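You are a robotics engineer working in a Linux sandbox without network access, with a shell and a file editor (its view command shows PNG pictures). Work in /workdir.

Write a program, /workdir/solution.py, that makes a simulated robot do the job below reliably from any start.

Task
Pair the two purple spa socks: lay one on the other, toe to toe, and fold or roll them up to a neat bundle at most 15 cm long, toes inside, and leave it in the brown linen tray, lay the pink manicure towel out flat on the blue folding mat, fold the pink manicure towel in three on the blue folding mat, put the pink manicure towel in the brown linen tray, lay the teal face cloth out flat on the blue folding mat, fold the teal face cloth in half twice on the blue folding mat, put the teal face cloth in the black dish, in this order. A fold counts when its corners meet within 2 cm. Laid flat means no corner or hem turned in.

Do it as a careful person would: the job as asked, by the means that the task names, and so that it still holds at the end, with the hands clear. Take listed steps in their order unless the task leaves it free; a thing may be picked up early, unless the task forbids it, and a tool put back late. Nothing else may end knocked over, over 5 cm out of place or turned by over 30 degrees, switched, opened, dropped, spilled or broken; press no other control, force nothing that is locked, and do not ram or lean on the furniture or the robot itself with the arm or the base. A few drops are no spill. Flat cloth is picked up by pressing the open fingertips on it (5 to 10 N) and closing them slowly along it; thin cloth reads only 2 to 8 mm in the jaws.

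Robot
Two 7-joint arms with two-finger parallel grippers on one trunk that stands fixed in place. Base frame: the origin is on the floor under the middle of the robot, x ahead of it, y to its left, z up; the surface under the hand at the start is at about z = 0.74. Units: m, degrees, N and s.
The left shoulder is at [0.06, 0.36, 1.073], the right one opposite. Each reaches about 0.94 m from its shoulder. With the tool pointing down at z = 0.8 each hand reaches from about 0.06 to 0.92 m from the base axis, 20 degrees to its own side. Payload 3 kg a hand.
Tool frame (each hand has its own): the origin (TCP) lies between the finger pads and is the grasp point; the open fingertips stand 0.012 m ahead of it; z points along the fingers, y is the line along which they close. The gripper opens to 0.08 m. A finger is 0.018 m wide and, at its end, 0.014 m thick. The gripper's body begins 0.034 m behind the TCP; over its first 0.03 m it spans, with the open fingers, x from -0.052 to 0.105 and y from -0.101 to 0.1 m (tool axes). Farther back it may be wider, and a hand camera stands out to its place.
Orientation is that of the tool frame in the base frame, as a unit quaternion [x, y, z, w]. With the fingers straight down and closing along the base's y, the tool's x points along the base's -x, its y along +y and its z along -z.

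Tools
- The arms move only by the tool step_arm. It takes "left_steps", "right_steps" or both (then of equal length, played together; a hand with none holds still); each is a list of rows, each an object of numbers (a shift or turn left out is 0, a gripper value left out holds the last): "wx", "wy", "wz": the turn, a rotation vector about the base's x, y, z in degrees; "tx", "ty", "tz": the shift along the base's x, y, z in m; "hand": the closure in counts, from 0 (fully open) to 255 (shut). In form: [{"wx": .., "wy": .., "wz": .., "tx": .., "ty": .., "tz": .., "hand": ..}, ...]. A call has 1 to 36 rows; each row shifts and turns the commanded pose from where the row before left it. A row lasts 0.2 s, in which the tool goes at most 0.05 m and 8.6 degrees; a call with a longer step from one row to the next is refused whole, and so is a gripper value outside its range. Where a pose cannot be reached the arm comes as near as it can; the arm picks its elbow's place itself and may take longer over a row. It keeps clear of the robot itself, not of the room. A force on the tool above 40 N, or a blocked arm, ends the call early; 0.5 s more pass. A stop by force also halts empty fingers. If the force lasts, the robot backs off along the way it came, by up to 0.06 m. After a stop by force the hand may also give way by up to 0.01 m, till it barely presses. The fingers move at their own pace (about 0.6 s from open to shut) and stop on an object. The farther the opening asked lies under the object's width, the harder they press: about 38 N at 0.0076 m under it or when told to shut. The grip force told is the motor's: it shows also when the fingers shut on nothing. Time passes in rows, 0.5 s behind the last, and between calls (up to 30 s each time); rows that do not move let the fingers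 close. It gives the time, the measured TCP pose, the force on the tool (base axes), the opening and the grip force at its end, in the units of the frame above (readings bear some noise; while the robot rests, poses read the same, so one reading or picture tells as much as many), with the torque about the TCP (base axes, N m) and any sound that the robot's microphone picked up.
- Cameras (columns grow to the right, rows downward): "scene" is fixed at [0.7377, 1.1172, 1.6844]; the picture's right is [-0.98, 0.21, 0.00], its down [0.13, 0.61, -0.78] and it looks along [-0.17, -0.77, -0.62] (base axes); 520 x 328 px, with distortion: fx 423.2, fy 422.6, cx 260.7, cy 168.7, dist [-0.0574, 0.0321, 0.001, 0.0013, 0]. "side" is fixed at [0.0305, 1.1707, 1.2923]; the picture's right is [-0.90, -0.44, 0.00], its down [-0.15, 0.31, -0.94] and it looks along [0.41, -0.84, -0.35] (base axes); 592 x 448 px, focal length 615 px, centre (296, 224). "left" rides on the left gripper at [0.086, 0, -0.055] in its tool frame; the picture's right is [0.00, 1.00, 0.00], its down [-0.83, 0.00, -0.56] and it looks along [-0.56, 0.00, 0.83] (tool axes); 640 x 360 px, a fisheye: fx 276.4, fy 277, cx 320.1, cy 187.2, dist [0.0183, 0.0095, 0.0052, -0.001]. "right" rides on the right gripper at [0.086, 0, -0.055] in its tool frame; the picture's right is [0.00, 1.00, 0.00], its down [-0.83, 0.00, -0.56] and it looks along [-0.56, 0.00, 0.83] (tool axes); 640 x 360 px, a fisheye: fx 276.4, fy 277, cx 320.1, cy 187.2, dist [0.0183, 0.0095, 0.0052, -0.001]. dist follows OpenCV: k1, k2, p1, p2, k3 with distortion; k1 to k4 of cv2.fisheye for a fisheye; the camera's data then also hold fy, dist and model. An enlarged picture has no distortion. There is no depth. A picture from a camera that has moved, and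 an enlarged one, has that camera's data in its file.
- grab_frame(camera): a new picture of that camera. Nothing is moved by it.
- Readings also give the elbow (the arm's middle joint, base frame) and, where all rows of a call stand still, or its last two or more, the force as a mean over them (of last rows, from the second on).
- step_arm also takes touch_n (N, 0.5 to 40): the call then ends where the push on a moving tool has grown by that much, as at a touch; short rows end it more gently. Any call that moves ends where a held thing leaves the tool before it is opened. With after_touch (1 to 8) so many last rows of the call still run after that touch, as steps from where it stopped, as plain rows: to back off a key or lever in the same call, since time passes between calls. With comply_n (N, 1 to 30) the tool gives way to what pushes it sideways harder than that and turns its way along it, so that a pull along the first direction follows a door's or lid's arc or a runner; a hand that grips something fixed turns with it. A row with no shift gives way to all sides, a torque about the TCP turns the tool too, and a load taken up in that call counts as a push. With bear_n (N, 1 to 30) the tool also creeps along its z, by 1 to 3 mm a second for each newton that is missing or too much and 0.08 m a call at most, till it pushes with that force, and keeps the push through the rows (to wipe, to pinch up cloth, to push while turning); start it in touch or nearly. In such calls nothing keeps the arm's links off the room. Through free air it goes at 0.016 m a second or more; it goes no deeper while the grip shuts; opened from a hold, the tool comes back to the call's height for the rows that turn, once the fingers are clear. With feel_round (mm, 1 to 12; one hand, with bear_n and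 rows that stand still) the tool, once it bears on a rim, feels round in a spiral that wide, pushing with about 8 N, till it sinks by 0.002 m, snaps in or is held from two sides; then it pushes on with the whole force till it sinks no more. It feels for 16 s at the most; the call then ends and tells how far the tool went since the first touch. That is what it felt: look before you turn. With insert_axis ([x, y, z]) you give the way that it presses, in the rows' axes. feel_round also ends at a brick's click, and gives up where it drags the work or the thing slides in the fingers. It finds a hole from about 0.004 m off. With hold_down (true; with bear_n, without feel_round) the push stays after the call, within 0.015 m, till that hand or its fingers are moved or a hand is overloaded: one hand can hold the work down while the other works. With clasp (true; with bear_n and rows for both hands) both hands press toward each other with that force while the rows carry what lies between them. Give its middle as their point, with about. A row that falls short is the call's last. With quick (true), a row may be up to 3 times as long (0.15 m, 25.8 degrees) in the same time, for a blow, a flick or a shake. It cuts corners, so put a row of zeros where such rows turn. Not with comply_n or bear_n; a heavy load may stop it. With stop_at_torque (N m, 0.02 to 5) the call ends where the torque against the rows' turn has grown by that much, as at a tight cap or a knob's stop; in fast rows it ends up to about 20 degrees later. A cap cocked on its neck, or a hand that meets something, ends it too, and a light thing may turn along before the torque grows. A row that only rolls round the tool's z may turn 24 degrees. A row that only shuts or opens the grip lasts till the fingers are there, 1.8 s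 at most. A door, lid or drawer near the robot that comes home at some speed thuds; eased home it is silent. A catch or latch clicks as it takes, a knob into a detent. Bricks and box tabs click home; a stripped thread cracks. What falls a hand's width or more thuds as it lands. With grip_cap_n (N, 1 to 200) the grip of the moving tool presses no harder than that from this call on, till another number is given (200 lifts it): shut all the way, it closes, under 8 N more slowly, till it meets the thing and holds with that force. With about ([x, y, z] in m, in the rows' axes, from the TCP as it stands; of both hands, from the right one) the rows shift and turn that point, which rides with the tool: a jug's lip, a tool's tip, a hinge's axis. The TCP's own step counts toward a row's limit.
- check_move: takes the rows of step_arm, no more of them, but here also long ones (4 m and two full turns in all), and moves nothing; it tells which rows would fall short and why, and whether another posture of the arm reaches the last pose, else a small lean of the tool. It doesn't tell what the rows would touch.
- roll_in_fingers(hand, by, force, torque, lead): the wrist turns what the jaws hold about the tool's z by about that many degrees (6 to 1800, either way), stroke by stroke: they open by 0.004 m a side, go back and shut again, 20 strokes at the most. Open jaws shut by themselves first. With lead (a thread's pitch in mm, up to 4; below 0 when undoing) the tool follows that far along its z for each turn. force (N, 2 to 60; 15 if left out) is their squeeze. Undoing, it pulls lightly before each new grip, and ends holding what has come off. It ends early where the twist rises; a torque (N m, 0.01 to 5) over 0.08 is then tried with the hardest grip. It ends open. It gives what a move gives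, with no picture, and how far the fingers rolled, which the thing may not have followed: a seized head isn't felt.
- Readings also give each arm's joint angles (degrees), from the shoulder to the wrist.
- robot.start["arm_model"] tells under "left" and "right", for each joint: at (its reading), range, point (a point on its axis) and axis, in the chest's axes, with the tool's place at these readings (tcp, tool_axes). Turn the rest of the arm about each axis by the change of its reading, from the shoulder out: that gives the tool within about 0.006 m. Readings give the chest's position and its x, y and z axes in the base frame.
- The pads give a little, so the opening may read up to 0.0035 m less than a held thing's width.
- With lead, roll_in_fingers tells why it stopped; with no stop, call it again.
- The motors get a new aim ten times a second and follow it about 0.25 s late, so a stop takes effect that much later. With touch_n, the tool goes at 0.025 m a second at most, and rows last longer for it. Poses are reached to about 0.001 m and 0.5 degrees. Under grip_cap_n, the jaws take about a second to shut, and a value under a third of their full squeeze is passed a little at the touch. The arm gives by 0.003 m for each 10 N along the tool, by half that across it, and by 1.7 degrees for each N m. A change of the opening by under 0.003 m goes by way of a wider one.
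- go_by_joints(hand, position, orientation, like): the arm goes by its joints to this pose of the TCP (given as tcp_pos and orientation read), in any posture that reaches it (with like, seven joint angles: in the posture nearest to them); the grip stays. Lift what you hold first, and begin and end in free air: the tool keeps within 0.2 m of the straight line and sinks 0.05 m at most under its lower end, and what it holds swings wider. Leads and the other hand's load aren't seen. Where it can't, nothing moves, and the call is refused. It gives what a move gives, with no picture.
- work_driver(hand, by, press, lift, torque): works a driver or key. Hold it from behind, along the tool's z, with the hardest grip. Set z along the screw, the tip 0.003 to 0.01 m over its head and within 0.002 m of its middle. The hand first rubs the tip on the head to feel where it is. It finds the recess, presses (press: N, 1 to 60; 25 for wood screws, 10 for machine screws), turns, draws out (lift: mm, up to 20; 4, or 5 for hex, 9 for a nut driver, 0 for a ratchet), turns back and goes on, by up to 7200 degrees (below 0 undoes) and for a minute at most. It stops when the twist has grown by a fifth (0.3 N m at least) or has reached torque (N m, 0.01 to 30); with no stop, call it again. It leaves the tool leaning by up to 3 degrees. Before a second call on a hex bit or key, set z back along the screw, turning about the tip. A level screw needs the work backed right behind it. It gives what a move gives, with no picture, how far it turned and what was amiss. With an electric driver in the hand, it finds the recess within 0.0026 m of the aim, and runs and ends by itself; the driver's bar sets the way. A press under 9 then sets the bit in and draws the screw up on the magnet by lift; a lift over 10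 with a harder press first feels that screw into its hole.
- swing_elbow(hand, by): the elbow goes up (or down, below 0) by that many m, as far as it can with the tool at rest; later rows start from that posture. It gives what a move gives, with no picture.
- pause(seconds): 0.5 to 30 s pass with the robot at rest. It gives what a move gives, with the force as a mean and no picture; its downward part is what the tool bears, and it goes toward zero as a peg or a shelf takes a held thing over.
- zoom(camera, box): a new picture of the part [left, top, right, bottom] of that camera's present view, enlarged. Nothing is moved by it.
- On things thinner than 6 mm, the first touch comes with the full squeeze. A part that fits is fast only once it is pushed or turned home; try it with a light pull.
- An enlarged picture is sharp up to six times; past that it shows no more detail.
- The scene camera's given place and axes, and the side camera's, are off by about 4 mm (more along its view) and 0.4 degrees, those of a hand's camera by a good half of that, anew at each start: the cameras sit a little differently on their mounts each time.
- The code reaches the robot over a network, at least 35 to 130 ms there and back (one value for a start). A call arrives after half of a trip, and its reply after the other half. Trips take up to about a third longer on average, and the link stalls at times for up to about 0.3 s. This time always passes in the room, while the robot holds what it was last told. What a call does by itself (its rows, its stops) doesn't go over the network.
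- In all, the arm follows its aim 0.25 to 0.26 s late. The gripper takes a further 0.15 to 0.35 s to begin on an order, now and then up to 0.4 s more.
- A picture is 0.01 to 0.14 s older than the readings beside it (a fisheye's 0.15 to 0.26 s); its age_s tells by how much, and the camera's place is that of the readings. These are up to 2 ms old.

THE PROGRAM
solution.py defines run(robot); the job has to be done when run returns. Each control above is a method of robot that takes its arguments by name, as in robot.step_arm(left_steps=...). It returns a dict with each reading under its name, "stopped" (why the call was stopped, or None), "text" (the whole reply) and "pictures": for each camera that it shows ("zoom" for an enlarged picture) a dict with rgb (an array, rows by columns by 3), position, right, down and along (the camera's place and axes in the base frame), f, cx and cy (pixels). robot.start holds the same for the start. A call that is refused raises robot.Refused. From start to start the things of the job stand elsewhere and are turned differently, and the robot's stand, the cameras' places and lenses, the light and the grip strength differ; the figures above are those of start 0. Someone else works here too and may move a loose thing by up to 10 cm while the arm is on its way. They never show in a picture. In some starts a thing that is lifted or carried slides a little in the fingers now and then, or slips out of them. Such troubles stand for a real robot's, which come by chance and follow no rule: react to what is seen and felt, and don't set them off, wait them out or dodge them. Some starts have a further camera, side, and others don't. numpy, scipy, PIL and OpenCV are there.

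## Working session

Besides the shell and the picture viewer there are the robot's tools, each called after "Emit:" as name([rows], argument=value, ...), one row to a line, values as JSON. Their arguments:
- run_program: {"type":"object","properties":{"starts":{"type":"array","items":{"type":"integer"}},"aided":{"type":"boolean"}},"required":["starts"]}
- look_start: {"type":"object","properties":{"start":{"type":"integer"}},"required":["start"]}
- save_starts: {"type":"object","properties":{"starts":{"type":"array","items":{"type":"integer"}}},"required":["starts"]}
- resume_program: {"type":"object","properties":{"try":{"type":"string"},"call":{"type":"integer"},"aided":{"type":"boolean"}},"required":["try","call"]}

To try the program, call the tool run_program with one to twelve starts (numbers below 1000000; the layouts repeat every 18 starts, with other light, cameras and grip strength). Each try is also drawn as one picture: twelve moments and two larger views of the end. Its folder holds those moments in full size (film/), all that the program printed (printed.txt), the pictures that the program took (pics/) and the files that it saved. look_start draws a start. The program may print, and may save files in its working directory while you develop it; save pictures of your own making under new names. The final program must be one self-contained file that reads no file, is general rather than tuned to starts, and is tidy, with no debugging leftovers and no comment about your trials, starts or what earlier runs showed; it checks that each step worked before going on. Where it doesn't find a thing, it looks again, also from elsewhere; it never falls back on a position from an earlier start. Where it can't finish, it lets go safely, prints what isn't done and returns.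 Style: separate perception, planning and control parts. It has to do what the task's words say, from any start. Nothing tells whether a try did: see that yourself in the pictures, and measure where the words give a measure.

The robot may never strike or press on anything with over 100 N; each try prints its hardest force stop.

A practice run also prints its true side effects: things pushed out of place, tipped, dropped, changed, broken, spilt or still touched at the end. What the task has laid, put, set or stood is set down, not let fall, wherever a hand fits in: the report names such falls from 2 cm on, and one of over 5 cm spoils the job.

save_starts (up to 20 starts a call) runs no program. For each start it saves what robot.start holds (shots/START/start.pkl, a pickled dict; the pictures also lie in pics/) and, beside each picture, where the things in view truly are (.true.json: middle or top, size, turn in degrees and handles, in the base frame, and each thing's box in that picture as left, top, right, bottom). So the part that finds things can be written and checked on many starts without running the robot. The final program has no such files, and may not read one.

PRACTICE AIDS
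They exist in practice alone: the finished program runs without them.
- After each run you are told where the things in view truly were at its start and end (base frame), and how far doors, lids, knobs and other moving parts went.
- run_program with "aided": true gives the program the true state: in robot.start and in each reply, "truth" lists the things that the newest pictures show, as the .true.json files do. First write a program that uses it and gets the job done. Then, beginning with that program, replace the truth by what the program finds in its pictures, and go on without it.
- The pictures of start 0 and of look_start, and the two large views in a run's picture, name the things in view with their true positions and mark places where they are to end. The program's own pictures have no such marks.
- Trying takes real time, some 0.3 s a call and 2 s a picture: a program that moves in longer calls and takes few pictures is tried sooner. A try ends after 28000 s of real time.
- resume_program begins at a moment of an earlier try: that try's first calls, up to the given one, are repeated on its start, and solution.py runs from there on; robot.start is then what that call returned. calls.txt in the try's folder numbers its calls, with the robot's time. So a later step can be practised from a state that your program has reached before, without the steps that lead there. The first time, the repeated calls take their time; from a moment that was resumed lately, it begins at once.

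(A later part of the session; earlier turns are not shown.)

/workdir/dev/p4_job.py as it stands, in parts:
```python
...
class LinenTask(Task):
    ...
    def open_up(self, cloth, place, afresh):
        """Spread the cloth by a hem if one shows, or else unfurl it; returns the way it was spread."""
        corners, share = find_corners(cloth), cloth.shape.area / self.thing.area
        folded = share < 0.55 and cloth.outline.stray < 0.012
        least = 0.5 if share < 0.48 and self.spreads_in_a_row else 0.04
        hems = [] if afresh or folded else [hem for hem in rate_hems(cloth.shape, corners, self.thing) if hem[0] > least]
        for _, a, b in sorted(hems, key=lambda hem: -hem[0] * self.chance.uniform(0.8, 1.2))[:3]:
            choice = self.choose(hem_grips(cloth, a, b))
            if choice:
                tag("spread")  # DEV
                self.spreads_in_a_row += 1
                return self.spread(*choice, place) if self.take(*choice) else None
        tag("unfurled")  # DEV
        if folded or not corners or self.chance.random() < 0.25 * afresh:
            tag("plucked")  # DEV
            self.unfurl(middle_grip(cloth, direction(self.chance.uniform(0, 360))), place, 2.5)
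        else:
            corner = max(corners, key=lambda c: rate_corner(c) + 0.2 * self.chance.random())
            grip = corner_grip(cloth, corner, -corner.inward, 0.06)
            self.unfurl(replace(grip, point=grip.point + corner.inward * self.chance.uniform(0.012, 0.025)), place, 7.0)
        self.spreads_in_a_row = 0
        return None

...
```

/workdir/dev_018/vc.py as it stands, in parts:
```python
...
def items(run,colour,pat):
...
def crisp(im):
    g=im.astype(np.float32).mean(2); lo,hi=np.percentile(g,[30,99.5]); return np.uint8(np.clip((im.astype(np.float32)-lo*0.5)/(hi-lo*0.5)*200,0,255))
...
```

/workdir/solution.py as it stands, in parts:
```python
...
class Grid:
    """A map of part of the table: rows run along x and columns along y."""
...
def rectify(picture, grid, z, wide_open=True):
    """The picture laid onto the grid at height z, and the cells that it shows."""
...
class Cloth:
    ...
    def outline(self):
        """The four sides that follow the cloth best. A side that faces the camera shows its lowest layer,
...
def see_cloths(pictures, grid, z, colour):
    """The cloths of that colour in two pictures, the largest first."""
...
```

Emit:
run_program(starts=[72,73,75,77,78,80,81,83,85,86,87,89], aided=true)

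```text
start 72: the program ran to its end; ended at 1897 s after 1098 calls; force stops 0; side effects: none; picture: runs/019_start72/film.png
truly, at the start (base frame, m): brown linen tray top [0.469, -0.494, 0.744], turned 6.0 degrees; purple spa sock middle [0.521, 0.444, 0.743]; purple spa sock middle [0.52, 0.319, 0.743]; pink manicure towel middle [0.761, 0.143, 0.763]; blue folding mat top [0.48, -0.03, 0.743], turned -90.0 degrees; teal face cloth middle [0.805, -0.108, 0.759]; black dish top [0.798, -0.37, 0.744], turned 60.0 degrees; black dish middle [0.798, -0.37, 0.752], turned 60.0 degrees; brown linen tray middle [0.469, -0.494, 0.755], turned 6.0 degrees
truly, at the end (base frame, m): brown linen tray top [0.469, -0.494, 0.744], turned 6.0 degrees; purple spa sock middle [0.418, -0.436, 0.77]; purple spa sock middle [0.417, -0.434, 0.769]; pink manicure towel middle [0.536, -0.485, 0.755]; blue folding mat top [0.48, -0.03, 0.743], turned -90.0 degrees; teal face cloth middle [0.574, 0.0, 0.75]; black dish top [0.798, -0.371, 0.744], turned 60.0 degrees; brown linen tray middle [0.469, -0.494, 0.755], turned 6.0 degrees
Stopped: time cap
Not done: fold the teal face cloth; put the teal face cloth in the black dish.

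start 73: the program ran to its end; ended at 990 s after 597 calls; force stops 0; side effects: none; picture: runs/019_start73/film.png
truly, at the start (base frame, m): brown linen tray top [0.425, -0.445, 0.744], turned -90.0 degrees; purple spa sock middle [0.471, 0.444, 0.743]; purple spa sock middle [0.47, 0.319, 0.743]; pink manicure towel middle [0.711, 0.143, 0.763]; blue folding mat top [0.43, -0.03, 0.743], turned -90.0 degrees; teal face cloth middle [0.704, -0.082, 0.758]; black dish top [0.79, -0.332, 0.744], turned 136.0 degrees; black dish middle [0.79, -0.332, 0.752], turned 136.0 degrees; brown linen tray middle [0.425, -0.445, 0.755], turned -90.0 degrees
truly, at the end (base frame, m): brown linen tray top [0.425, -0.445, 0.744], turned -90.0 degrees; purple spa sock middle [0.375, -0.385, 0.767]; purple spa sock middle [0.371, -0.38, 0.765]; pink manicure towel middle [0.487, -0.444, 0.754]; blue folding mat top [0.43, -0.03, 0.743], turned -90.0 degrees; teal face cloth middle [0.795, -0.337, 0.757]; black dish top [0.79, -0.332, 0.744], turned 136.0 degrees; brown linen tray middle [0.425, -0.445, 0.755], turned -90.0 degrees
The job is done.

start 75: the program ran to its end; ended at 1581 s after 893 calls; force stops 0; side effects: none; picture: runs/019_start75/film.png
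truly, at the start (base frame, m): brown linen tray top [0.425, -0.545, 0.744], turned -90.0 degrees; purple spa sock middle [0.471, 0.344, 0.743]; purple spa sock middle [0.469, 0.219, 0.743]; pink manicure towel middle [0.711, 0.044, 0.763]; blue folding mat top [0.43, -0.13, 0.743], turned -90.0 degrees; teal face cloth middle [0.718, -0.185, 0.757]; black dish top [0.782, -0.42, 0.744], turned 93.0 degrees; brown linen tray middle [0.425, -0.545, 0.755], turned -90.0 degrees; black dish middle [0.782, -0.42, 0.752], turned 93.0 degrees
truly, at the end (base frame, m): brown linen tray top [0.425, -0.545, 0.744], turned -90.0 degrees; purple spa sock middle [0.37, -0.486, 0.769]; purple spa sock middle [0.367, -0.483, 0.767]; pink manicure towel middle [0.435, -0.121, 0.755]; blue folding mat top [0.43, -0.13, 0.743], turned -90.0 degrees; teal face cloth middle [0.718, -0.185, 0.756]; black dish top [0.782, -0.42, 0.744], turned 93.0 degrees; brown linen tray middle [0.425, -0.545, 0.755], turned -90.0 degrees
Stopped: the pink manicure towel would not lie flat
Not done: lay the pink manicure towel out flat; fold the pink manicure towel; put the pink manicure towel in the brown linen tray; lay the teal face cloth out flat; fold the teal face cloth; put the teal face cloth in the black dish.

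start 77: the program ran to its end; ended at 1801 s after 1067 calls; force stops 1, the hardest at 40 N; side effects: none; picture: runs/019_start77/film.png
truly, at the start (base frame, m): brown linen tray top [0.425, -0.445, 0.744], turned -90.0 degrees; purple spa sock middle [0.471, 0.444, 0.743]; purple spa sock middle [0.47, 0.319, 0.743]; pink manicure towel middle [0.711, 0.143, 0.763]; blue folding mat top [0.43, -0.03, 0.743], turned -90.0 degrees; teal face cloth middle [0.73, -0.115, 0.758]; black dish top [0.754, -0.412, 0.744], turned -109.0 degrees; black dish middle [0.754, -0.412, 0.752], turned -109.0 degrees; brown linen tray middle [0.425, -0.445, 0.755], turned -90.0 degrees
truly, at the end (base frame, m): brown linen tray top [0.425, -0.445, 0.744], turned -90.0 degrees; purple spa sock middle [0.386, -0.388, 0.768]; purple spa sock middle [0.374, -0.373, 0.766]; pink manicure towel middle [0.501, -0.447, 0.756]; blue folding mat top [0.43, -0.03, 0.743], turned -90.0 degrees; teal face cloth middle [0.496, -0.077, 0.757]; black dish top [0.754, -0.412, 0.744], turned -109.0 degrees; brown linen tray middle [0.425, -0.445, 0.755], turned -90.0 degrees
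Stopped: the teal face cloth did not stay folded
Not done: fold the teal face cloth; put the teal face cloth in the black dish.

start 78: the program ran to its end; ended at 1431 s after 822 calls; force stops 16, the hardest at 63 N; side effects: none; picture: runs/019_start78/film.png
truly, at the start (base frame, m): brown linen tray top [0.425, -0.445, 0.744], turned -90.0 degrees; purple spa sock middle [0.471, 0.444, 0.743]; purple spa sock middle [0.47, 0.319, 0.743]; pink manicure towel middle [0.766, 0.172, 0.763]; blue folding mat top [0.43, -0.03, 0.743], turned -90.0 degrees; teal face cloth middle [0.714, -0.106, 0.758]; black dish top [0.792, -0.381, 0.744], turned -144.0 degrees; brown linen tray middle [0.425, -0.445, 0.755], turned -90.0 degrees; black dish middle [0.792, -0.381, 0.752], turned -144.0 degrees
truly, at the end (base frame, m): brown linen tray top [0.425, -0.445, 0.744], turned -90.0 degrees; purple spa sock middle [0.473, 0.498, 0.744]; purple spa sock middle [0.48, 0.028, 0.758]; pink manicure towel middle [0.418, -0.012, 0.75]; blue folding mat top [0.43, -0.03, 0.743], turned -90.0 degrees; teal face cloth middle [0.712, -0.103, 0.758]; black dish top [0.792, -0.381, 0.744], turned -144.0 degrees; brown linen tray middle [0.425, -0.445, 0.755], turned -90.0 degrees
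Left the socks: the socks could not be laid on one another
Stopped: time cap
Not done: pair the two purple spa socks; fold the socks up to a bundle; leave the bundle in the brown linen tray; lay the pink manicure towel out flat; fold the pink manicure towel; put the pink manicure towel in the brown linen tray; lay the teal face cloth out flat; fold the teal face cloth; put the teal face cloth in the black dish.

start 80: the program ran to its end; ended at 753 s after 452 calls; force stops 0; side effects: none; picture: runs/019_start80/film.png
truly, at the start (base frame, m): brown linen tray top [0.425, -0.395, 0.744], turned -90.0 degrees; purple spa sock middle [0.471, 0.494, 0.743]; purple spa sock middle [0.47, 0.369, 0.743]; pink manicure towel middle [0.712, 0.193, 0.763]; blue folding mat top [0.43, 0.02, 0.743], turned -90.0 degrees; teal face cloth middle [0.718, -0.036, 0.757]; black dish top [0.754, -0.255, 0.744], turned 102.0 degrees; brown linen tray middle [0.425, -0.395, 0.755], turned -90.0 degrees; black dish middle [0.754, -0.255, 0.752], turned 102.0 degrees
truly, at the end (base frame, m): brown linen tray top [0.425, -0.395, 0.744], turned -90.0 degrees; purple spa sock middle [0.389, -0.332, 0.768]; purple spa sock middle [0.384, -0.328, 0.768]; pink manicure towel middle [0.492, -0.393, 0.754]; blue folding mat top [0.43, 0.02, 0.743], turned -90.0 degrees; teal face cloth middle [0.763, -0.267, 0.758]; black dish top [0.754, -0.255, 0.744], turned 102.0 degrees; brown linen tray middle [0.425, -0.395, 0.755], turned -90.0 degrees
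The job is done.

start 81: the program ran to its end; ended at 1352 s after 800 calls; force stops 0; side effects: none; picture: runs/019_start81/film.png
truly, at the start (base frame, m): brown linen tray top [0.425, -0.445, 0.744], turned -90.0 degrees; purple spa sock middle [0.471, 0.444, 0.743]; purple spa sock middle [0.47, 0.319, 0.743]; pink manicure towel middle [0.773, 0.175, 0.762]; blue folding mat top [0.43, -0.03, 0.743], turned -90.0 degrees; teal face cloth middle [0.775, -0.064, 0.757]; black dish top [0.725, -0.402, 0.744], turned 14.0 degrees; black dish middle [0.725, -0.402, 0.752], turned 14.0 degrees; brown linen tray middle [0.425, -0.445, 0.755], turned -90.0 degrees
truly, at the end (base frame, m): brown linen tray top [0.425, -0.445, 0.744], turned -90.0 degrees; purple spa sock middle [0.385, -0.386, 0.774]; purple spa sock middle [0.382, -0.377, 0.772]; pink manicure towel middle [0.495, -0.442, 0.754]; blue folding mat top [0.43, -0.03, 0.743], turned -90.0 degrees; teal face cloth middle [0.732, -0.417, 0.759]; black dish top [0.725, -0.402, 0.744], turned 14.0 degrees; brown linen tray middle [0.425, -0.445, 0.755], turned -90.0 degrees
The job is done.

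start 83: the program ran to its end; ended at 1397 s after 828 calls; force stops 0; side effects: none; picture: runs/019_start83/film.png
truly, at the start (base frame, m): brown linen tray top [0.425, -0.445, 0.744], turned -90.0 degrees; purple spa sock middle [0.471, 0.444, 0.743]; purple spa sock middle [0.47, 0.319, 0.743]; pink manicure towel middle [0.711, 0.143, 0.763]; blue folding mat top [0.43, -0.03, 0.743], turned -90.0 degrees; teal face cloth middle [0.758, -0.076, 0.757]; black dish top [0.744, -0.333, 0.744], turned -88.0 degrees; black dish middle [0.744, -0.333, 0.752], turned -88.0 degrees; brown linen tray middle [0.425, -0.445, 0.755], turned -90.0 degrees
truly, at the end (base frame, m): brown linen tray top [0.425, -0.445, 0.744], turned -90.0 degrees; purple spa sock middle [0.365, 0.475, 0.746]; purple spa sock middle [0.456, 0.325, 0.746]; pink manicure towel middle [0.492, -0.44, 0.754]; blue folding mat top [0.43, -0.03, 0.743], turned -90.0 degrees; teal face cloth middle [0.74, -0.337, 0.758]; black dish top [0.744, -0.333, 0.744], turned -88.0 degrees; brown linen tray middle [0.425, -0.445, 0.755], turned -90.0 degrees
Left the socks: the socks could not be laid on one another
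Not done: pair the two purple spa socks; fold the socks up to a bundle; leave the bundle in the brown linen tray.

start 85: the program ran to its end; ended at 1831 s after 1044 calls; force stops 0; side effects: none; picture: runs/019_start85/film.png
truly, at the start (base frame, m): brown linen tray top [0.481, -0.552, 0.744], turned -92.0 degrees; purple spa sock middle [0.521, 0.394, 0.743]; purple spa sock middle [0.519, 0.269, 0.743]; pink manicure towel middle [0.761, 0.094, 0.763]; blue folding mat top [0.48, -0.08, 0.743], turned -90.0 degrees; teal face cloth middle [0.771, -0.164, 0.757]; black dish top [0.843, -0.431, 0.744], turned -9.0 degrees; brown linen tray middle [0.481, -0.552, 0.755], turned -92.0 degrees
truly, at the end (base frame, m): brown linen tray top [0.481, -0.552, 0.744], turned -92.0 degrees; purple spa sock middle [0.439, -0.484, 0.766]; purple spa sock middle [0.434, -0.478, 0.766]; pink manicure towel middle [0.551, -0.559, 0.753]; blue folding mat top [0.48, -0.08, 0.743], turned -90.0 degrees; teal face cloth middle [0.54, -0.001, 0.749]; black dish top [0.843, -0.431, 0.744], turned -9.0 degrees; brown linen tray middle [0.481, -0.552, 0.755], turned -92.0 degrees
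Stopped: time cap
Not done: fold the teal face cloth; put the teal face cloth in the black dish.

start 86: the program ran to its end; ended at 1674 s after 995 calls; force stops 1, the hardest at 40 N; side effects: none; picture: runs/019_start86/film.png
truly, at the start (base frame, m): brown linen tray top [0.437, -0.453, 0.744], turned -4.0 degrees; purple spa sock middle [0.471, 0.444, 0.743]; purple spa sock middle [0.47, 0.319, 0.743]; pink manicure towel middle [0.711, 0.143, 0.763]; blue folding mat top [0.43, -0.03, 0.743], turned -90.0 degrees; teal face cloth middle [0.741, -0.096, 0.756]; black dish top [0.772, -0.437, 0.744], turned -63.0 degrees; brown linen tray middle [0.437, -0.453, 0.755], turned -4.0 degrees; black dish middle [0.772, -0.437, 0.752], turned -63.0 degrees
truly, at the end (base frame, m): brown linen tray top [0.437, -0.453, 0.744], turned -4.0 degrees; purple spa sock middle [0.396, -0.401, 0.772]; purple spa sock middle [0.391, -0.393, 0.768]; pink manicure towel middle [0.498, -0.459, 0.754]; blue folding mat top [0.43, -0.03, 0.743], turned -90.0 degrees; teal face cloth middle [0.778, -0.451, 0.757]; black dish top [0.772, -0.437, 0.744], turned -63.0 degrees; brown linen tray middle [0.437, -0.453, 0.755], turned -4.0 degrees
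The job is done.

start 87: the program ran to its end; ended at 1859 s after 1081 calls; force stops 1, the hardest at 40 N; side effects: none; picture: runs/019_start87/film.png
truly, at the start (base frame, m): brown linen tray top [0.475, -0.495, 0.744], turned -90.0 degrees; purple spa sock middle [0.521, 0.394, 0.743]; purple spa sock middle [0.52, 0.269, 0.743]; pink manicure towel middle [0.761, 0.093, 0.763]; blue folding mat top [0.48, -0.08, 0.743], turned -90.0 degrees; teal face cloth middle [0.745, -0.145, 0.757]; black dish top [0.836, -0.426, 0.744], turned 90.0 degrees; brown linen tray middle [0.475, -0.495, 0.755], turned -90.0 degrees
truly, at the end (base frame, m): brown linen tray top [0.475, -0.495, 0.744], turned -90.0 degrees; purple spa sock middle [0.436, -0.441, 0.767]; purple spa sock middle [0.432, -0.433, 0.764]; pink manicure towel middle [0.536, -0.503, 0.754]; blue folding mat top [0.48, -0.08, 0.743], turned -90.0 degrees; teal face cloth middle [0.513, -0.006, 0.747]; black dish top [0.836, -0.426, 0.744], turned 90.0 degrees; brown linen tray middle [0.475, -0.495, 0.755], turned -90.0 degrees
Stopped: time cap
Not done: lay the teal face cloth out flat; fold the teal face cloth; put the teal face cloth in the black dish.

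start 89: the program ran to its end; ended at 1275 s after 769 calls; force stops 0; side effects: none; picture: runs/019_start89/film.png
truly, at the start (base frame, m): brown linen tray top [0.425, -0.495, 0.744], turned -90.0 degrees; purple spa sock middle [0.471, 0.394, 0.743]; purple spa sock middle [0.469, 0.269, 0.743]; pink manicure towel middle [0.758, 0.119, 0.761]; blue folding mat top [0.43, -0.08, 0.743], turned -90.0 degrees; teal face cloth middle [0.72, -0.129, 0.756]; black dish top [0.739, -0.41, 0.744], turned -70.0 degrees; brown linen tray middle [0.425, -0.495, 0.755], turned -90.0 degrees; black dish middle [0.739, -0.41, 0.752], turned -70.0 degrees
truly, at the end (base frame, m): brown linen tray top [0.425, -0.495, 0.744], turned -90.0 degrees; purple spa sock middle [0.378, -0.427, 0.767]; purple spa sock middle [0.377, -0.427, 0.765]; pink manicure towel middle [0.496, -0.497, 0.755]; blue folding mat top [0.43, -0.08, 0.743], turned -90.0 degrees; teal face cloth middle [0.744, -0.403, 0.76]; black dish top [0.739, -0.41, 0.744], turned -70.0 degrees; brown linen tray middle [0.425, -0.495, 0.755], turned -90.0 degrees
The job is done.
```

```bash
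cd /workdir/runs; for r in 019_*; do echo "== $r $(tail -1 $r/log.txt)"; grep -E " pic [0-9]+ (purple|pink|teal)" $r/log.txt | sed -E 's/.*pic [0-9]+ //; s/purple_/S/; s/pink_/P/; s/teal_/T/; s/pairing/p/; s/unfurled/u/; s/spread/s/; s/stroked/k/; s/plucked/pl/; s/nudged/n/; s/stowed/STOW/; s/fold/F/; s/look/l/' | tr '\n' ' '; echo; done
```

```text
== 019_start72 [1897|6312s] END
Sp Sp Sp Shalf Sbundle Smoved Smoved Pl Pu Ps Ps Ps PF Pn PF Pn Pn Pn PSTOW Pl Ppl Ps Ps Pk PF Pl Ps Pk PF PF PF PSTOW Tl Tu Tu Tu Tu Ts Tu Tu Tu Ts Ts TF Tn TF TSTOW Tl Tu Tu Ts Ts TF Tn TF TSTOW Tl Tu Tu Ts Tu Ts Ts Ts TF TF TSTOW Tl Tu Tpl Tu Ts Ts 
== 019_start73 [990|4320s] END
Sp Sp Sp Shalf Sbundle Smoved Smoved Pl Pu Pu Pu Pu Ps Pu Ps Ps Ps Ps Ps Pk Ps Pk Ps Pk PF Pn PF PSTOW Tl Tu Tu Ts Ts Ts TF TF TSTOW Sl 
== 019_start75 [1581|5703s] END
Sp Sp Sp Shalf Sbundle Smoved Smoved Pl Pu Pu Pu Ps Pu Ps Ps Pu Ps Pu Pu Ps Ps Ps Ppl Ps Pu Ps Pu Ps Pu Pu Ps Pu Ps Pu Ps Pu Pu Ps Pu Pu Pu Ps Pu Ps Pu Ps Pu 
== 019_start77 [1801|6301s] END
Sp Sp Sp Shalf Sbundle Smoved Smoved Pl Pu Pu Ps Pu Ps Ps Pu Ps Pu Ps Pk PF PF Pn PSTOW Tl Tu Tu Tu Tu Ts Tu Ts Ts TF TF Tl Tpl Tu Ts Tk TF TF TF Tl Tpl Tu Ts Ts TF Tn TF TSTOW Tl Tpl Tu Ts Tu Ts Ts Ts Tk TF TF Tl Tpl Tu Ts Tk TF Tn TF 
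== 019_start78 [1431|6366s] END
Sp Sp Sp Shalf Sbundle Smoved Smoved Smoved Smoved Smoved Smoved Sp Sp Sp Sp Sp Sp Sp Sp Sp Sp Sp Sp Sp Sp Sp Sp Pl Pu Pu Ps Pu Ps Ps Ps Ps Ps Ps Ps Ps Ps Ps Ps Ps Ps Ps Ps 
== 019_start80 [753|3382s] END
Sp Sp Sp Shalf Sbundle Smoved Smoved Pl Pu Ps Ps Pk PF Pn PF Pn Pn PSTOW Tl Tu Tu Tu Tu Tu Ts Ts TF Tn TF TSTOW Sl 
== 019_start81 [1352|4935s] END
Sp Sp Sp Shalf Sbundle Smoved Smoved Pl Pu Ps Ps Pk Ps Pk PF PF Pn PSTOW Tl Tu Ts Ts TF TF Tl Tpl Tu Tu Tu Tu Tu Tu Ts Tu Tu Tu Ts Ts TF Tn TF TSTOW Tl Tpl Tpl Ts Ts Ts Tk TF TF TSTOW Sl 
== 019_start83 [1397|5834s] END
Sp Sp Sp Shalf Sbundle Smoved Smoved Sp Sp Sp Sp Sp Sp Sp Sp Sp Sp Sp Sp Sp Sp Sp Sp Pl Pu Ps Ps Ps Pk Ps PF Pn PF Pn PSTOW Tl Tu Tu Tu Ts Ts Tk TF TF Tl Tpl Ts Tk TF TF TSTOW 
== 019_start85 [1831|6341s] END
Sp Sp Sp Shalf Sbundle Smoved Smoved Pl Pu Pu Pu Ps Ps Pk PF PF Pn Pn Pn PSTOW Tl Tu Tu Tu Ts Tu Tu Tu Ts Tk TF TF TSTOW Tl Tu Tu Ts Tu Tu Ts Ts TF TF Tl Tpl Tu Tu Tu Tu Tu Ts Ts Tu Ts Ts Tk TF Tl Ts TF TF TSTOW Tl Tpl Tpl Tu Ts Ts Ts 
== 019_start86 [1674|5834s] END
Sp Sp Sp Shalf Sbundle Smoved Smoved Pl Pu Ps Ps Ps PF PF PF Pl Ps Pk PF Pn PF Pn PSTOW Tl Tu Tu Tu Tu Tu Ts Tu Ts Ts Tk Ts TF TF Tl Tpl Tu Tu Tu Tu Ts Tu Tu Ts Ts TF TF TSTOW Tl Tpl Ts Tu Tu Tu Tu Tu Tu Ts Ts Tk TF TF TSTOW Sl 
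== 019_start87 [1858|6311s] END
Sp Sp Sp Shalf Sbundle Smoved Smoved Pl Pu Pu Ps Ps Pu Pu Ps Ps Ps Ps Ps Pk PF PF PF Pn Pl Ps Pk Ps PF Pn Pl Ps Pk PF Pn PF PSTOW Tl Tu Ts Ts Ts TF Tn TF TSTOW Tl Tu Tu Tu Ts Ts Ts Ts TF Tn TF TSTOW Tl Tu Tu Tu Ts Tk TF TF TSTOW Tl Tu Tu Ts 
== 019_start89 [1275|5039s] END
Sp Sp Sp Sp Sp Shalf Sbundle Smoved Smoved Pl Pu Pu Pu Pu Ps Pk Ps Pk PF PF PSTOW Pl Ppl Ps Ps PF PF Pn PSTOW Tl Tu Tu Ts Ts Ts Ts TF TF Tl Tpl Tu Tu Tu Ts Ts TF Tn TF TSTOW Sl 
```

```bash
cd /workdir/runs; for r in 019_*; do echo "== $r"; grep -E "STOWED|FLAP" $r/log.txt | sed -E 's/\|[0-9]+s//; s/misfit ([0-9.]+).*stray/mis \1 stray/; s/ top [0-9. ]+\[[-0-9. ]+\]$//; s/\.0([],])/\1/g' | cut -c1-150; done
```

```text
== 019_start72
[340] FLAP 0 [[-6, 0], [-13, 0]] gap 0.0171 mis 0.0093 stray 0.0055
[358] FLAP 0 [[-3, -1], [-0, -1]] gap 0.0073 mis 0.0085 stray 0.0031
[390] FLAP 1 [[-10, -6], [-4, -6]] gap 0.0121 mis 0.0133 stray 0.0056
[416] FLAP 1 [[-11, -5], [-2, -5]] gap 0.0120 mis 0.0089 stray 0.0034
[444] FLAP 1 [[-7, -3], [-2, -3]] gap 0.0074 mis 0.0074 stray 0.0030
[467] FLAP 1 [[-6, -3], [-1, -3]] gap 0.0065 mis 0.0075 stray 0.0034
[498] STOWED turn -87 [-0.  4. 11. -8.] stray 0.0079 [[-12, 20], [-10, 3]] top 0.7640 0.7742 [18, 23]
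[652] FLAP 0 None gap -1.0000 mis 0.1137 stray 0.0097 top 0.7519 0.7576 None
[753] FLAP 0 [[-0, 4], [0, 4]] gap 0.0057 mis 0.0134 stray 0.0081
[785] FLAP 1 [[2, -4], [3, -4]] gap 0.0050 mis 0.0074 stray 0.0058
[818] STOWED turn -83 [-1. -2.  1. -3.] stray 0.0063 [[-4, 2], [-5, -4]] top 0.7672 0.7809 [10, 4]
[1138] FLAP 0 [[-8, 8], [-6, 8]] gap 0.0193 mis 0.0127 stray 0.0061
[1156] FLAP 0 [[-2, -0], [1, -0]] gap 0.0093 mis 0.0155 stray 0.0046
[1176] FLAP 1 [[1, 2], [-1, 2]] gap 0.0088 mis 0.0069 stray 0.0064
[1206] STOWED turn -31 [ 13.  -2.  33. -19.] stray 0.0148 [[-24, -17], [15, -54]] top 0.7718 0.7875 [31, 64]
[1347] FLAP 0 [[-5, 1], [-10, 1]] gap 0.0152 mis 0.0105 stray 0.0105
[1365] FLAP 0 [[-0, 1], [-5, 1]] gap 0.0111 mis 0.0094 stray 0.0066
[1385] FLAP 1 [[-3, 5], [4, 5]] gap 0.0119 mis 0.0058 stray 0.0030
[1414] STOWED turn -31 [ 4. -3. 17. -2.] stray 0.0124 [[-14, 0], [0, -24]] top 0.7690 0.7793 [26, 27]
[1666] FLAP 0 [[-2, 1], [-3, 1]] gap 0.0107 mis 0.0049 stray 0.0046
[1686] FLAP 1 [[6, 2], [2, 2]] gap 0.0131 mis 0.0078 stray 0.0078
[1715] STOWED turn -28 [ 22.  -3.  11. -23.] stray 0.0183 None top 0.7779 0.7911 None
== 019_start73
[659] FLAP 0 [[7, -0], [-9, -0]] gap 0.0134 mis 0.0111 stray 0.0055
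[679] FLAP 0 [[6, -1], [-1, -1]] gap 0.0104 mis 0.0059 stray 0.0040
[703] FLAP 1 [[-1, -2], [-1, -2]] gap 0.0020 mis 0.0067 stray 0.0037
[735] STOWED turn -89 [ 2. -4.  5.  9.] stray 0.0041 [[-11, 5], [-2, -2]] top 0.7578 0.7720 [10, 11]
[924] FLAP 0 [[2, 0], [-5, 0]] gap 0.0108 mis 0.0080 stray 0.0075
[943] FLAP 1 [[4, 2], [10, 2]] gap 0.0171 mis 0.0062 stray 0.0036
[978] STOWED turn -42 [ 1. -4.  8.  7.] stray 0.0075 [[-10, 0], [-3, -3]] top 0.7647 0.7737 [15, 3]
== 019_start75
== 019_start77
[558] FLAP 0 [[13, 3], [9, 3]] gap 0.0177 mis 0.0086 stray 0.0047
[592] FLAP 1 [[-8, -0], [-1, -0]] gap 0.0084 mis 0.0106 stray 0.0042
[615] FLAP 1 [[-6, -0], [1, -0]] gap 0.0061 mis 0.0083 stray 0.0039
[645] STOWED turn -88 [-1.  2.  4. -7.] stray 0.0054 [[-7, 2], [-1, -3]] top 0.7648 0.7786 [12, 5]
[924] FLAP 0 [[-4, 2], [-4, 2]] gap 0.0123 mis 0.0087 stray 0.0051
[943] FLAP 1 [[12, 2], [17, 2]] gap 0.0242 mis 0.0112 stray 0.0038
[1103] FLAP 0 [[2, -2], [-1, -2]] gap 0.0104 mis 0.0097 stray 0.0063
[1123] FLAP 1 [[4, 2], [21, 2]] gap 0.0281 mis 0.0126 stray 0.0060
[1277] FLAP 0 [[-3, -1], [-9, -1]] gap 0.0142 mis 0.0086 stray 0.0069
[1294] FLAP 0 [[-2, -1], [-2, -1]] gap 0.0093 mis 0.0084 stray 0.0032
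[1311] FLAP 1 [[6, 3], [9, 3]] gap 0.0165 mis 0.0041 stray 0.0038
[1348] STOWED turn -105 [-0. -1.  0. -2.] stray 0.0109 [[-9, -2], [-3, -4]] top 0.7701 0.7805 [21, 3]
[1607] FLAP 0 [[-1, -3], [-4, -3]] gap 0.0124 mis 0.0060 stray 0.0056
[1626] FLAP 1 [[-8, -5], [17, -5]] gap 0.0251 mis 0.0118 stray 0.0046
[1759] FLAP 0 [[-1, -3], [-8, -3]] gap 0.0153 mis 0.0076 stray 0.0073
[1778] FLAP 0 [[-0, -2], [1, -2]] gap 0.0101 mis 0.0070 stray 0.0054
[1796] FLAP 1 [[7, -1], [16, -1]] gap 0.0226 mis 0.0081 stray 0.0052
== 019_start78
== 019_start80
[329] FLAP 0 [[-1, -2], [-12, -2]] gap 0.0165 mis 0.0075 stray 0.0046
[349] FLAP 0 [[-2, 1], [-3, 1]] gap 0.0073 mis 0.0055 stray 0.0048
[379] FLAP 1 [[-11, -2], [-2, -2]] gap 0.0107 mis 0.0049 stray 0.0049
[406] FLAP 1 [[-11, -3], [-1, -3]] gap 0.0115 mis 0.0051 stray 0.0051
[429] FLAP 1 [[-7, -1], [-1, -1]] gap 0.0066 mis 0.0117 stray 0.0097
[458] STOWED turn -89 [14.  4.  9. -5.] stray 0.0035 [[-5, 4], [-3, -6]] top 0.7600 0.7681 [10, 3]
[674] FLAP 0 [[9, 12], [-10, 12]] gap 0.0237 mis 0.0154 stray 0.0097
[690] FLAP 0 [[7, -2], [1, -2]] gap 0.0135 mis 0.0087 stray 0.0070
[709] FLAP 1 [[1, 9], [-0, 9]] gap 0.0130 mis 0.0038 stray 0.0025
[742] STOWED turn -75 [ 3. -3. -1.  8.] stray 0.0033 [[-11, 1], [-7, -1]] top 0.7669 0.7824 [8, 7]
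== 019_start81
[369] FLAP 0 [[2, 2], [-6, 2]] gap 0.0106 mis 0.0109 stray 0.0091
[394] FLAP 1 [[-8, -9], [-1, -9]] gap 0.0122 mis 0.0097 stray 0.0081
[416] FLAP 1 [[0, -1], [-2, -1]] gap 0.0018 mis 0.0136 stray 0.0070
[448] STOWED turn -91 [-9.  3. 13. -3.] stray 0.0031 [[-1, 6], [-1, -6]] top 0.7573 0.7654 [3, 3]
[588] FLAP 0 [[-2, 2], [4, 2]] gap 0.0118 mis 0.0134 stray 0.0048
[607] FLAP 1 [[6, -1], [13, -1]] gap 0.0202 mis 0.0056 stray 0.0040
[1016] FLAP 0 [[-3, -2], [-7, -2]] gap 0.0135 mis 0.0072 stray 0.0043
[1032] FLAP 0 [[1, -0], [-3, -0]] gap 0.0096 mis 0.0116 stray 0.0048
[1051] FLAP 1 [[3, 2], [5, 2]] gap 0.0125 mis 0.0066 stray 0.0059
[1082] STOWED turn -77 [ 5. -3. -2.  6.] stray 0.0114 [[-16, 1], [-7, -3]] top 0.7644 0.7724 [21, 3]
[1290] FLAP 0 [[2, 1], [-4, 1]] gap 0.0105 mis 0.0100 stray 0.0068
[1310] FLAP 1 [[1, 1], [4, 1]] gap 0.0112 mis 0.0073 stray 0.0046
[1340] STOWED turn -79 [ 1. -5. -4.  3.] stray 0.0033 [[-11, 2], [-7, 1]] top 0.7680 0.7777 [9, 5]
== 019_start83
[917] FLAP 0 [[-6, 1], [-14, 1]] gap 0.0183 mis 0.0164 stray 0.0082
[936] FLAP 0 [[-0, 1], [-4, 1]] gap 0.0079 mis 0.0147 stray 0.0075
[960] FLAP 1 [[-10, -2], [-6, -2]] gap 0.0102 mis 0.0166 stray 0.0067
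[982] FLAP 1 [[-6, -2], [-4, -2]] gap 0.0069 mis 0.0143 stray 0.0071
[1013] STOWED turn -90 [-0. -3. 13. -3.] stray 0.0063 [[-7, 10], [-8, -2]] top 0.7589 0.7733 [7, 3]
[1214] FLAP 0 [[5, 1], [-1, 1]] gap 0.0113 mis 0.0107 stray 0.0069
[1233] FLAP 1 [[7, 12], [-1, 12]] gap 0.0193 mis 0.0056 stray 0.0054
[1341] FLAP 0 [[3, 2], [6, 2]] gap 0.0134 mis 0.0109 stray 0.0060
[1360] FLAP 1 [[-8, 6], [4, 6]] gap 0.0160 mis 0.0114 stray 0.0081
[1392] STOWED turn -86 [ -4. -12.   0.  -3.] stray 0.0077 [[-20, -2], [-2, -11]] top 0.7672 0.7824 [20, 19]
== 019_start85
[399] FLAP 0 [[-1, 5], [3, 5]] gap 0.0086 mis 0.0080 stray 0.0047
[425] FLAP 1 [[-18, -6], [-12, -6]] gap 0.0187 mis 0.0085 stray 0.0059
[450] FLAP 1 [[-8, -1], [-10, -1]] gap 0.0099 mis 0.0046 stray 0.0046
[473] FLAP 1 [[-2, 1], [-9, 1]] gap 0.0094 mis 0.0041 stray 0.0041
[494] FLAP 1 [[-2, 1], [-7, 1]] gap 0.0070 mis 0.0045 stray 0.0045
[529] STOWED turn -91 [ 0. -3.  9.  5.] stray 0.0043 [[-14, 5], [-8, -4]] top 0.7589 0.7654 [17, 12]
[832] FLAP 0 [[-3, -2], [-6, -2]] gap 0.0132 mis 0.0092 stray 0.0028
[852] FLAP 1 [[4, 3], [8, 3]] gap 0.0153 mis 0.0081 stray 0.0081
[889] STOWED turn -100 [ 4. -0.  1.  2.] stray 0.0141 [[-19, -6], [-4, -5]] top 0.7679 0.7776 [30, 5]
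[1135] FLAP 0 [[-4, -1], [-3, -1]] gap 0.0108 mis 0.0111 stray 0.0040
[1154] FLAP 1 [[0, -5], [12, -5]] gap 0.0200 mis 0.0047 stray 0.0044
[1536] FLAP 0 None gap -1.0000 mis 0.1074 stray 0.0085 top 0.7478 0.7550 None
[1596] FLAP 0 [[-4, -2], [-1, -2]] gap 0.0115 mis 0.0080 stray 0.0046
[1615] FLAP 1 [[5, 6], [6, 6]] gap 0.0142 mis 0.0059 stray 0.0059
[1646] STOWED turn -95 [ 1. -7.  3. -2.] stray 0.0090 [[-8, -1], [-1, -4]] top 0.7644 0.7711 [23, 7]
== 019_start86
[383] FLAP 0 None gap -1.0000 mis 0.0938 stray 0.0084 top 0.7478 0.7663 None
[462] FLAP 0 [[-0, -4], [-7, -4]] gap 0.0122 mis 0.0085 stray 0.0061
[482] FLAP 0 [[-1, -2], [-3, -2]] gap 0.0069 mis 0.0068 stray 0.0059
[505] FLAP 1 [[-9, -3], [-6, -3]] gap 0.0096 mis 0.0059 stray 0.0040
[526] FLAP 1 [[-2, -1], [-3, -1]] gap 0.0031 mis 0.0049 stray 0.0039
[557] STOWED turn -95 [ 5. -4.  5. -5.] stray 0.0028 [[-3, 3], [-1, -2]] top 0.7601 0.7674 [6, 12]
[894] FLAP 0 [[14, 0], [3, 0]] gap 0.0176 mis 0.0091 stray 0.0047
[913] FLAP 1 [[-12, 11], [0, 11]] gap 0.0228 mis 0.0091 stray 0.0079
[1244] FLAP 0 [[4, 0], [-1, 0]] gap 0.0099 mis 0.0085 stray 0.0044
[1262] FLAP 1 [[4, 8], [3, 8]] gap 0.0141 mis 0.0041 stray 0.0041
[1295] STOWED turn -62 [16. -6. 21. -2.] stray 0.0107 [[-15, -0], [9, -26]] top 0.7667 0.7804 [14, 37]
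[1614] FLAP 0 [[3, 0], [1, 0]] gap 0.0097 mis 0.0085 stray 0.0025
[1633] FLAP 1 [[7, 11], [4, 11]] gap 0.0185 mis 0.0123 stray 0.0066
[1663] STOWED turn -57 [ 2. -6. -6.  1.] stray 0.0061 [[-16, -4], [-1, 1]] top 0.7680 0.7771 [17, 4]
== 019_start87
[645] FLAP 0 [[-5, 4], [-18, 4]] gap 0.0225 mis 0.0282 stray 0.0051
[663] FLAP 0 [[-3, 0], [-1, 0]] gap 0.0073 mis 0.0269 stray 0.0050
[789] FLAP 0 None gap -1.0000 mis 0.0205 stray 0.0056 top 0.7524 0.7608 None
[809] FLAP 0 [[20, 1], [-1, 1]] gap 0.0242 mis 0.0151 stray 0.0058
[898] FLAP 0 [[-9, -0], [-7, -0]] gap 0.0131 mis 0.0070 stray 0.0062
[918] FLAP 0 [[-4, -1], [0, -1]] gap 0.0078 mis 0.0095 stray 0.0041
[944] FLAP 1 [[-7, -2], [-7, -2]] gap 0.0068 mis 0.0072 stray 0.0029
[976] STOWED turn -88 [-6.  3.  9. -9.] stray 0.0087 [[-15, 6], [-8, -1]] top 0.7572 0.7713 [15, 12]
[1136] FLAP 0 [[-4, 3], [-7, 3]] gap 0.0137 mis 0.0148 stray 0.0063
[1152] FLAP 0 [[-2, -0], [-2, -0]] gap 0.0088 mis 0.0109 stray 0.0040
[1171] FLAP 1 [[3, 5], [8, 5]] gap 0.0156 mis 0.0070 stray 0.0070
[1201] STOWED turn -87 [19. 12. 25. -2.] stray 0.0143 [[-22, -4], [9, -35]] top 0.7621 0.7799 [25, 65]
[1450] FLAP 0 [[-2, 7], [-12, 7]] gap 0.0204 mis 0.0127 stray 0.0123
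[1466] FLAP 0 [[-5, -1], [4, -1]] gap 0.0115 mis 0.0081 stray 0.0044
[1486] FLAP 1 [[-10, 3], [-4, 3]] gap 0.0176 mis 0.0076 stray 0.0069
[1516] STOWED turn -84 [23. -1. 33. 11.] stray 0.0162 [[-22, -6], [11, -37]] top 0.7629 0.7882 [29, 70]
[1683] FLAP 0 [[-3, 0], [-3, 0]] gap 0.0094 mis 0.0055 stray 0.0041
[1704] FLAP 1 [[5, 3], [-2, 3]] gap 0.0126 mis 0.0046 stray 0.0046
[1735] STOWED turn -87 [-13.  -0.  19. -15.] stray 0.0145 [[-8, -7], [16, -26]] top 0.7715 0.7793 [18, 46]
== 019_start89
[472] FLAP 0 [[-3, -2], [2, -2]] gap 0.0072 mis 0.0058 stray 0.0057
[504] FLAP 1 [[-1, 3], [-6, 3]] gap 0.0066 mis 0.0112 stray 0.0035
[536] STOWED turn -89 [-4. -2.  1.  7.] stray 0.0105 [[-11, 14], [-14, 7]] top 0.7601 0.7727 [15, 33]
[663] FLAP 0 [[-5, 1], [1, 1]] gap 0.0094 mis 0.0081 stray 0.0081
[695] FLAP 1 [[-7, -6], [-1, -6]] gap 0.0089 mis 0.0110 stray 0.0056
[715] FLAP 1 [[-3, -1], [-1, -1]] gap 0.0030 mis 0.0072 stray 0.0033
[747] STOWED turn -87 [-1. -1.  6.  4.] stray 0.0039 [[-11, 5], [-4, -3]] top 0.7597 0.7727 [13, 3]
[968] FLAP 0 [[-2, 3], [-3, 3]] gap 0.0121 mis 0.0103 stray 0.0048
[987] FLAP 1 [[6, 2], [17, 2]] gap 0.0238 mis 0.0074 stray 0.0065
[1192] FLAP 0 [[-9, 4], [-10, 4]] gap 0.0170 mis 0.0092 stray 0.0090
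[1208] FLAP 0 [[-1, -1], [2, -1]] gap 0.0094 mis 0.0105 stray 0.0031
[1228] FLAP 1 [[3, 2], [11, 2]] gap 0.0180 mis 0.0039 stray 0.0039
[1263] STOWED turn -73 [16. 17. -3.  6.] stray 0.0113 [[-10, 1], [1, -8]] top 0.7699 0.7917 [20, 11]
```

```bash
cd /workdir/dev; cat vc.py; cd ../runs; ls 019_start72 | grep -E "^m" | grep -E "carried|stowed" ; grep -E "pinch|release|STOWED" 019_start72/log.txt | grep -B2 STOWED | cut -c1-200
```

```text
import sys,glob,pickle,re,numpy as np,cv2
sys.path.insert(0,'/workdir'); import solution as S
S.note=lambda *a:None
def items(run,colour,pat):
    import os
    ds=sorted(glob.glob(run+'/d*_*.pkl')); ds=[d for d in ds if re.search(r'_(pink|teal|purple).pkl',d)]; out=[]; k=-1
    for l in open(run+'/log.txt'):
        if l.strip().endswith('cut off'): k+=1
        m=re.search(r'pic (\d+) (pink|teal|purple)_(\w+)',l)
        if m:
            k+=1
            if m.group(2)==colour and re.search(pat,m.group(3)): out.append((ds[k],m.group(1)+m.group(3)))
    return out
def crisp(im):
    g=im.astype(np.float32).mean(2); lo,hi=np.percentile(g,[30,99.5]); return np.uint8(np.clip((im.astype(np.float32)-lo*0.5)/(hi-lo*0.5)*200,0,255))
if __name__=='__main__':
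    colour,pat,half,px,cols=sys.argv[2],sys.argv[3],float(sys.argv[4]),int(sys.argv[5]),int(sys.argv[6]); ims=[]
    for run in sorted(sum((glob.glob('/workdir/runs/'+g) for g in sys.argv[1].split(',')),[]),key=lambda d:(d.split('_')[0],int(re.findall(r'start(\d+)',d)[0]))):
        for f,lab in items(run,colour,pat):
            p,m,h,z=pickle.load(open(f,'rb')); c=S.see_cloths(p,S.Grid(m,np.array(h),0.001),z,colour)
            if not c or c[0].shape.length>2*half: continue
            g=S.Grid(c[0].shape.centre,half,2*half/px); im=crisp(S.rectify(p[0],g,c[0].level(30))[0]); n=int(0.02/g.cell)
            cv2.line(im,(4,px-22),(4+n,px-22),(255,255,0),2); cv2.putText(im,re.findall(r'start(\d+)',run)[0]+' '+lab,(3,px-5),0,0.45,(255,255,0),1); ims.append(im)
    ims+=[ims[0]*0]*(-len(ims)%cols); a=np.vstack([np.hstack(ims[i:i+cols]) for i in range(0,len(ims),cols)]); cv2.imwrite('/workdir/v/a.png',a[...,::-1]); print(a.shape)
m006_carried.png
m008_carried.png
m021_carried.png
m022_pink_stowed.png
m023_stowed_s.png
m036_carried.png
m037_pink_stowed.png
m038_stowed_s.png
m053_carried.png
m054_teal_stowed.png
m055_stowed_s.png
m064_carried.png
m065_teal_stowed.png
m066_stowed_s.png
m077_carried.png
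m078_teal_stowed.png
m079_stowed_s.png
[481|2652s] pinch {'right': (0.7648, 0.0073, 30.7, 7.2)}
[490|2715s] release [ 0.5363 -0.5703  0.7896] 0.3 0.0073
[498|2743s] STOWED turn -87 [-0.  4. 11. -8.] stray 0.0079 [[-12.0, 20.0], [-10.0, 3.0]] top 0.7640 0.7742 [18, 23]
--
[800|3546s] pinch {'right': (0.7647, 0.008, 30.0, 8.0)}
[808|3588s] release [ 0.5373 -0.5723  0.7897] 0.3 0.0072
[818|3609s] STOWED turn -83 [-1. -2.  1. -3.] stray 0.0063 [[-4.0, 2.0], [-5.0, -4.0]] top 0.7672 0.7809 [10, 4]
--
[1189|4547s] pinch {'right': (0.7659, 0.0108, 42.1, 8.0)}
[1197|4593s] release [ 0.8191 -0.3814  0.7844] 0.3 0.0086
[1206|4613s] STOWED turn -31 [ 13.  -2.  33. -19.] stray 0.0148 [[-24.0, -17.0], [15.0, -54.0]] top 0.7718 0.7875 [31, 64]
--
[1398|5106s] pinch {'right': (0.7655, 0.0153, 41.4, 6.5)}
[1406|5153s] release [ 0.82   -0.3833  0.784 ] 0.4 0.01
[1414|5173s] STOWED turn -31 [ 4. -3. 17. -2.] stray 0.0124 [[-14.0, 0.0], [0.0, -24.0]] top 0.7690 0.7793 [26, 27]
--
[1699|5878s] pinch {'right': (0.7641, 0.0163, 40.0, 7.1)}
[1707|5910s] release [ 0.822  -0.3838  0.7839] -0.5 0.0102
[1715|5929s] STOWED turn -28 [ 22.  -3.  11. -23.] stray 0.0183 None top 0.7779 0.7911 None
```

```bash
cd /workdir/dev; cat > t35.py <<'EOF'
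# face cloth: before tow, carried, after, for every tow
import sys,glob,pickle,re,numpy as np,cv2
sys.path.insert(0,'/workdir'); import solution as S
from solution import *
from vc import items,crisp
S.note=lambda *a:None
def load(f,colour):
    p,m,h,z=pickle.load(open(f,'rb')); c=S.see_cloths(p,S.Grid(m,np.array(h),0.001),z,colour)[0]; c.p=p; return c
px=int(sys.argv[3]); ims=[]; colour=sys.argv[2]; half=0.105 if colour=='teal' else 0.16
def pic(f,lab,turn):
    c=load(f,colour); g=S.Grid(c.outline.middle,half,2*half/px); im=crisp(S.rectify(c.p[0],g,0.757)[0]).copy()
    im=cv2.warpAffine(im,cv2.getRotationMatrix2D((px/2,px/2),-turn,1),(px,px))
    n=int(0.02/g.cell); cv2.line(im,(4,px-22),(4+n,px-22),(255,255,0),2); cv2.putText(im,lab,(3,px-5),0,0.45,(255,255,0),1); ims.append(im)
for run in sorted(sum((glob.glob('/workdir/runs/'+g) for g in sys.argv[1].split(',')),[])):
    L=open(run+'/log.txt').read(); it=items(run,colour,'.'); s=run.split('start')[1]; n=0
    ms=re.findall(r"pinch ([^\n]*)\n(?:(?!pinch).*\n)*?.*pic (\d+) carried\n(?:(?!pinch).*\n)*?.*pic \d+ %s_stowed\n(?:(?!pinch).*\n)*?.*STOWED turn (-?\d+)"%colour,L)
    for k in range(1,len(it)):
        if it[k][1].endswith('stowed') and n<len(ms):
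            pinch,m,t=ms[n]; n+=1; print(s,it[k][1],pinch,t)
            pic(it[k-1][0],s+' before',0); im=cv2.imread(run+'/m%03d_carried.png'%int(m))[...,::-1]; ims.append(cv2.resize(im,(px,px))); pic(it[k][0],s+' '+it[k][1],int(t))
C=6; ims+=[ims[0]*0]*(-len(ims)%C); cv2.imwrite('/workdir/v/a.png',np.vstack([np.hstack(ims[i:i+C]) for i in range(0,len(ims),C)])[...,::-1])
EOF
python3 t35.py '019_start72,019_start87,019_start86,019_start85' teal 300
```

```text
72 54stowed {'left': (0.7541, 0.0031, 31.9, 5.0)} -31
72 65stowed {'right': (0.7677, 0.0078, 28.0, 7.7)} -31
72 78stowed {'right': (0.7711, 0.0058, 25.2, 4.9)} -28
85 38stowed {'left': (0.7542, 0.0032, 30.9, 6.6)} -100
85 69stowed {'right': (0.7675, 0.009, 37.8, 6.9)} -95
86 56stowed {'left': (0.7541, 0.0038, 28.0, 6.2)} -62
86 73stowed {'right': (0.7728, 0.0061, 6.0, 0.8)} -57
87 51stowed {'left': (0.7551, 0.0034, 35.6, 6.9)} -87
87 65stowed {'right': (0.7663, 0.0092, 34.8, 6.5)} -84
87 76stowed {'right': (0.7662, 0.0141, 32.5, 7.0)} -87
```

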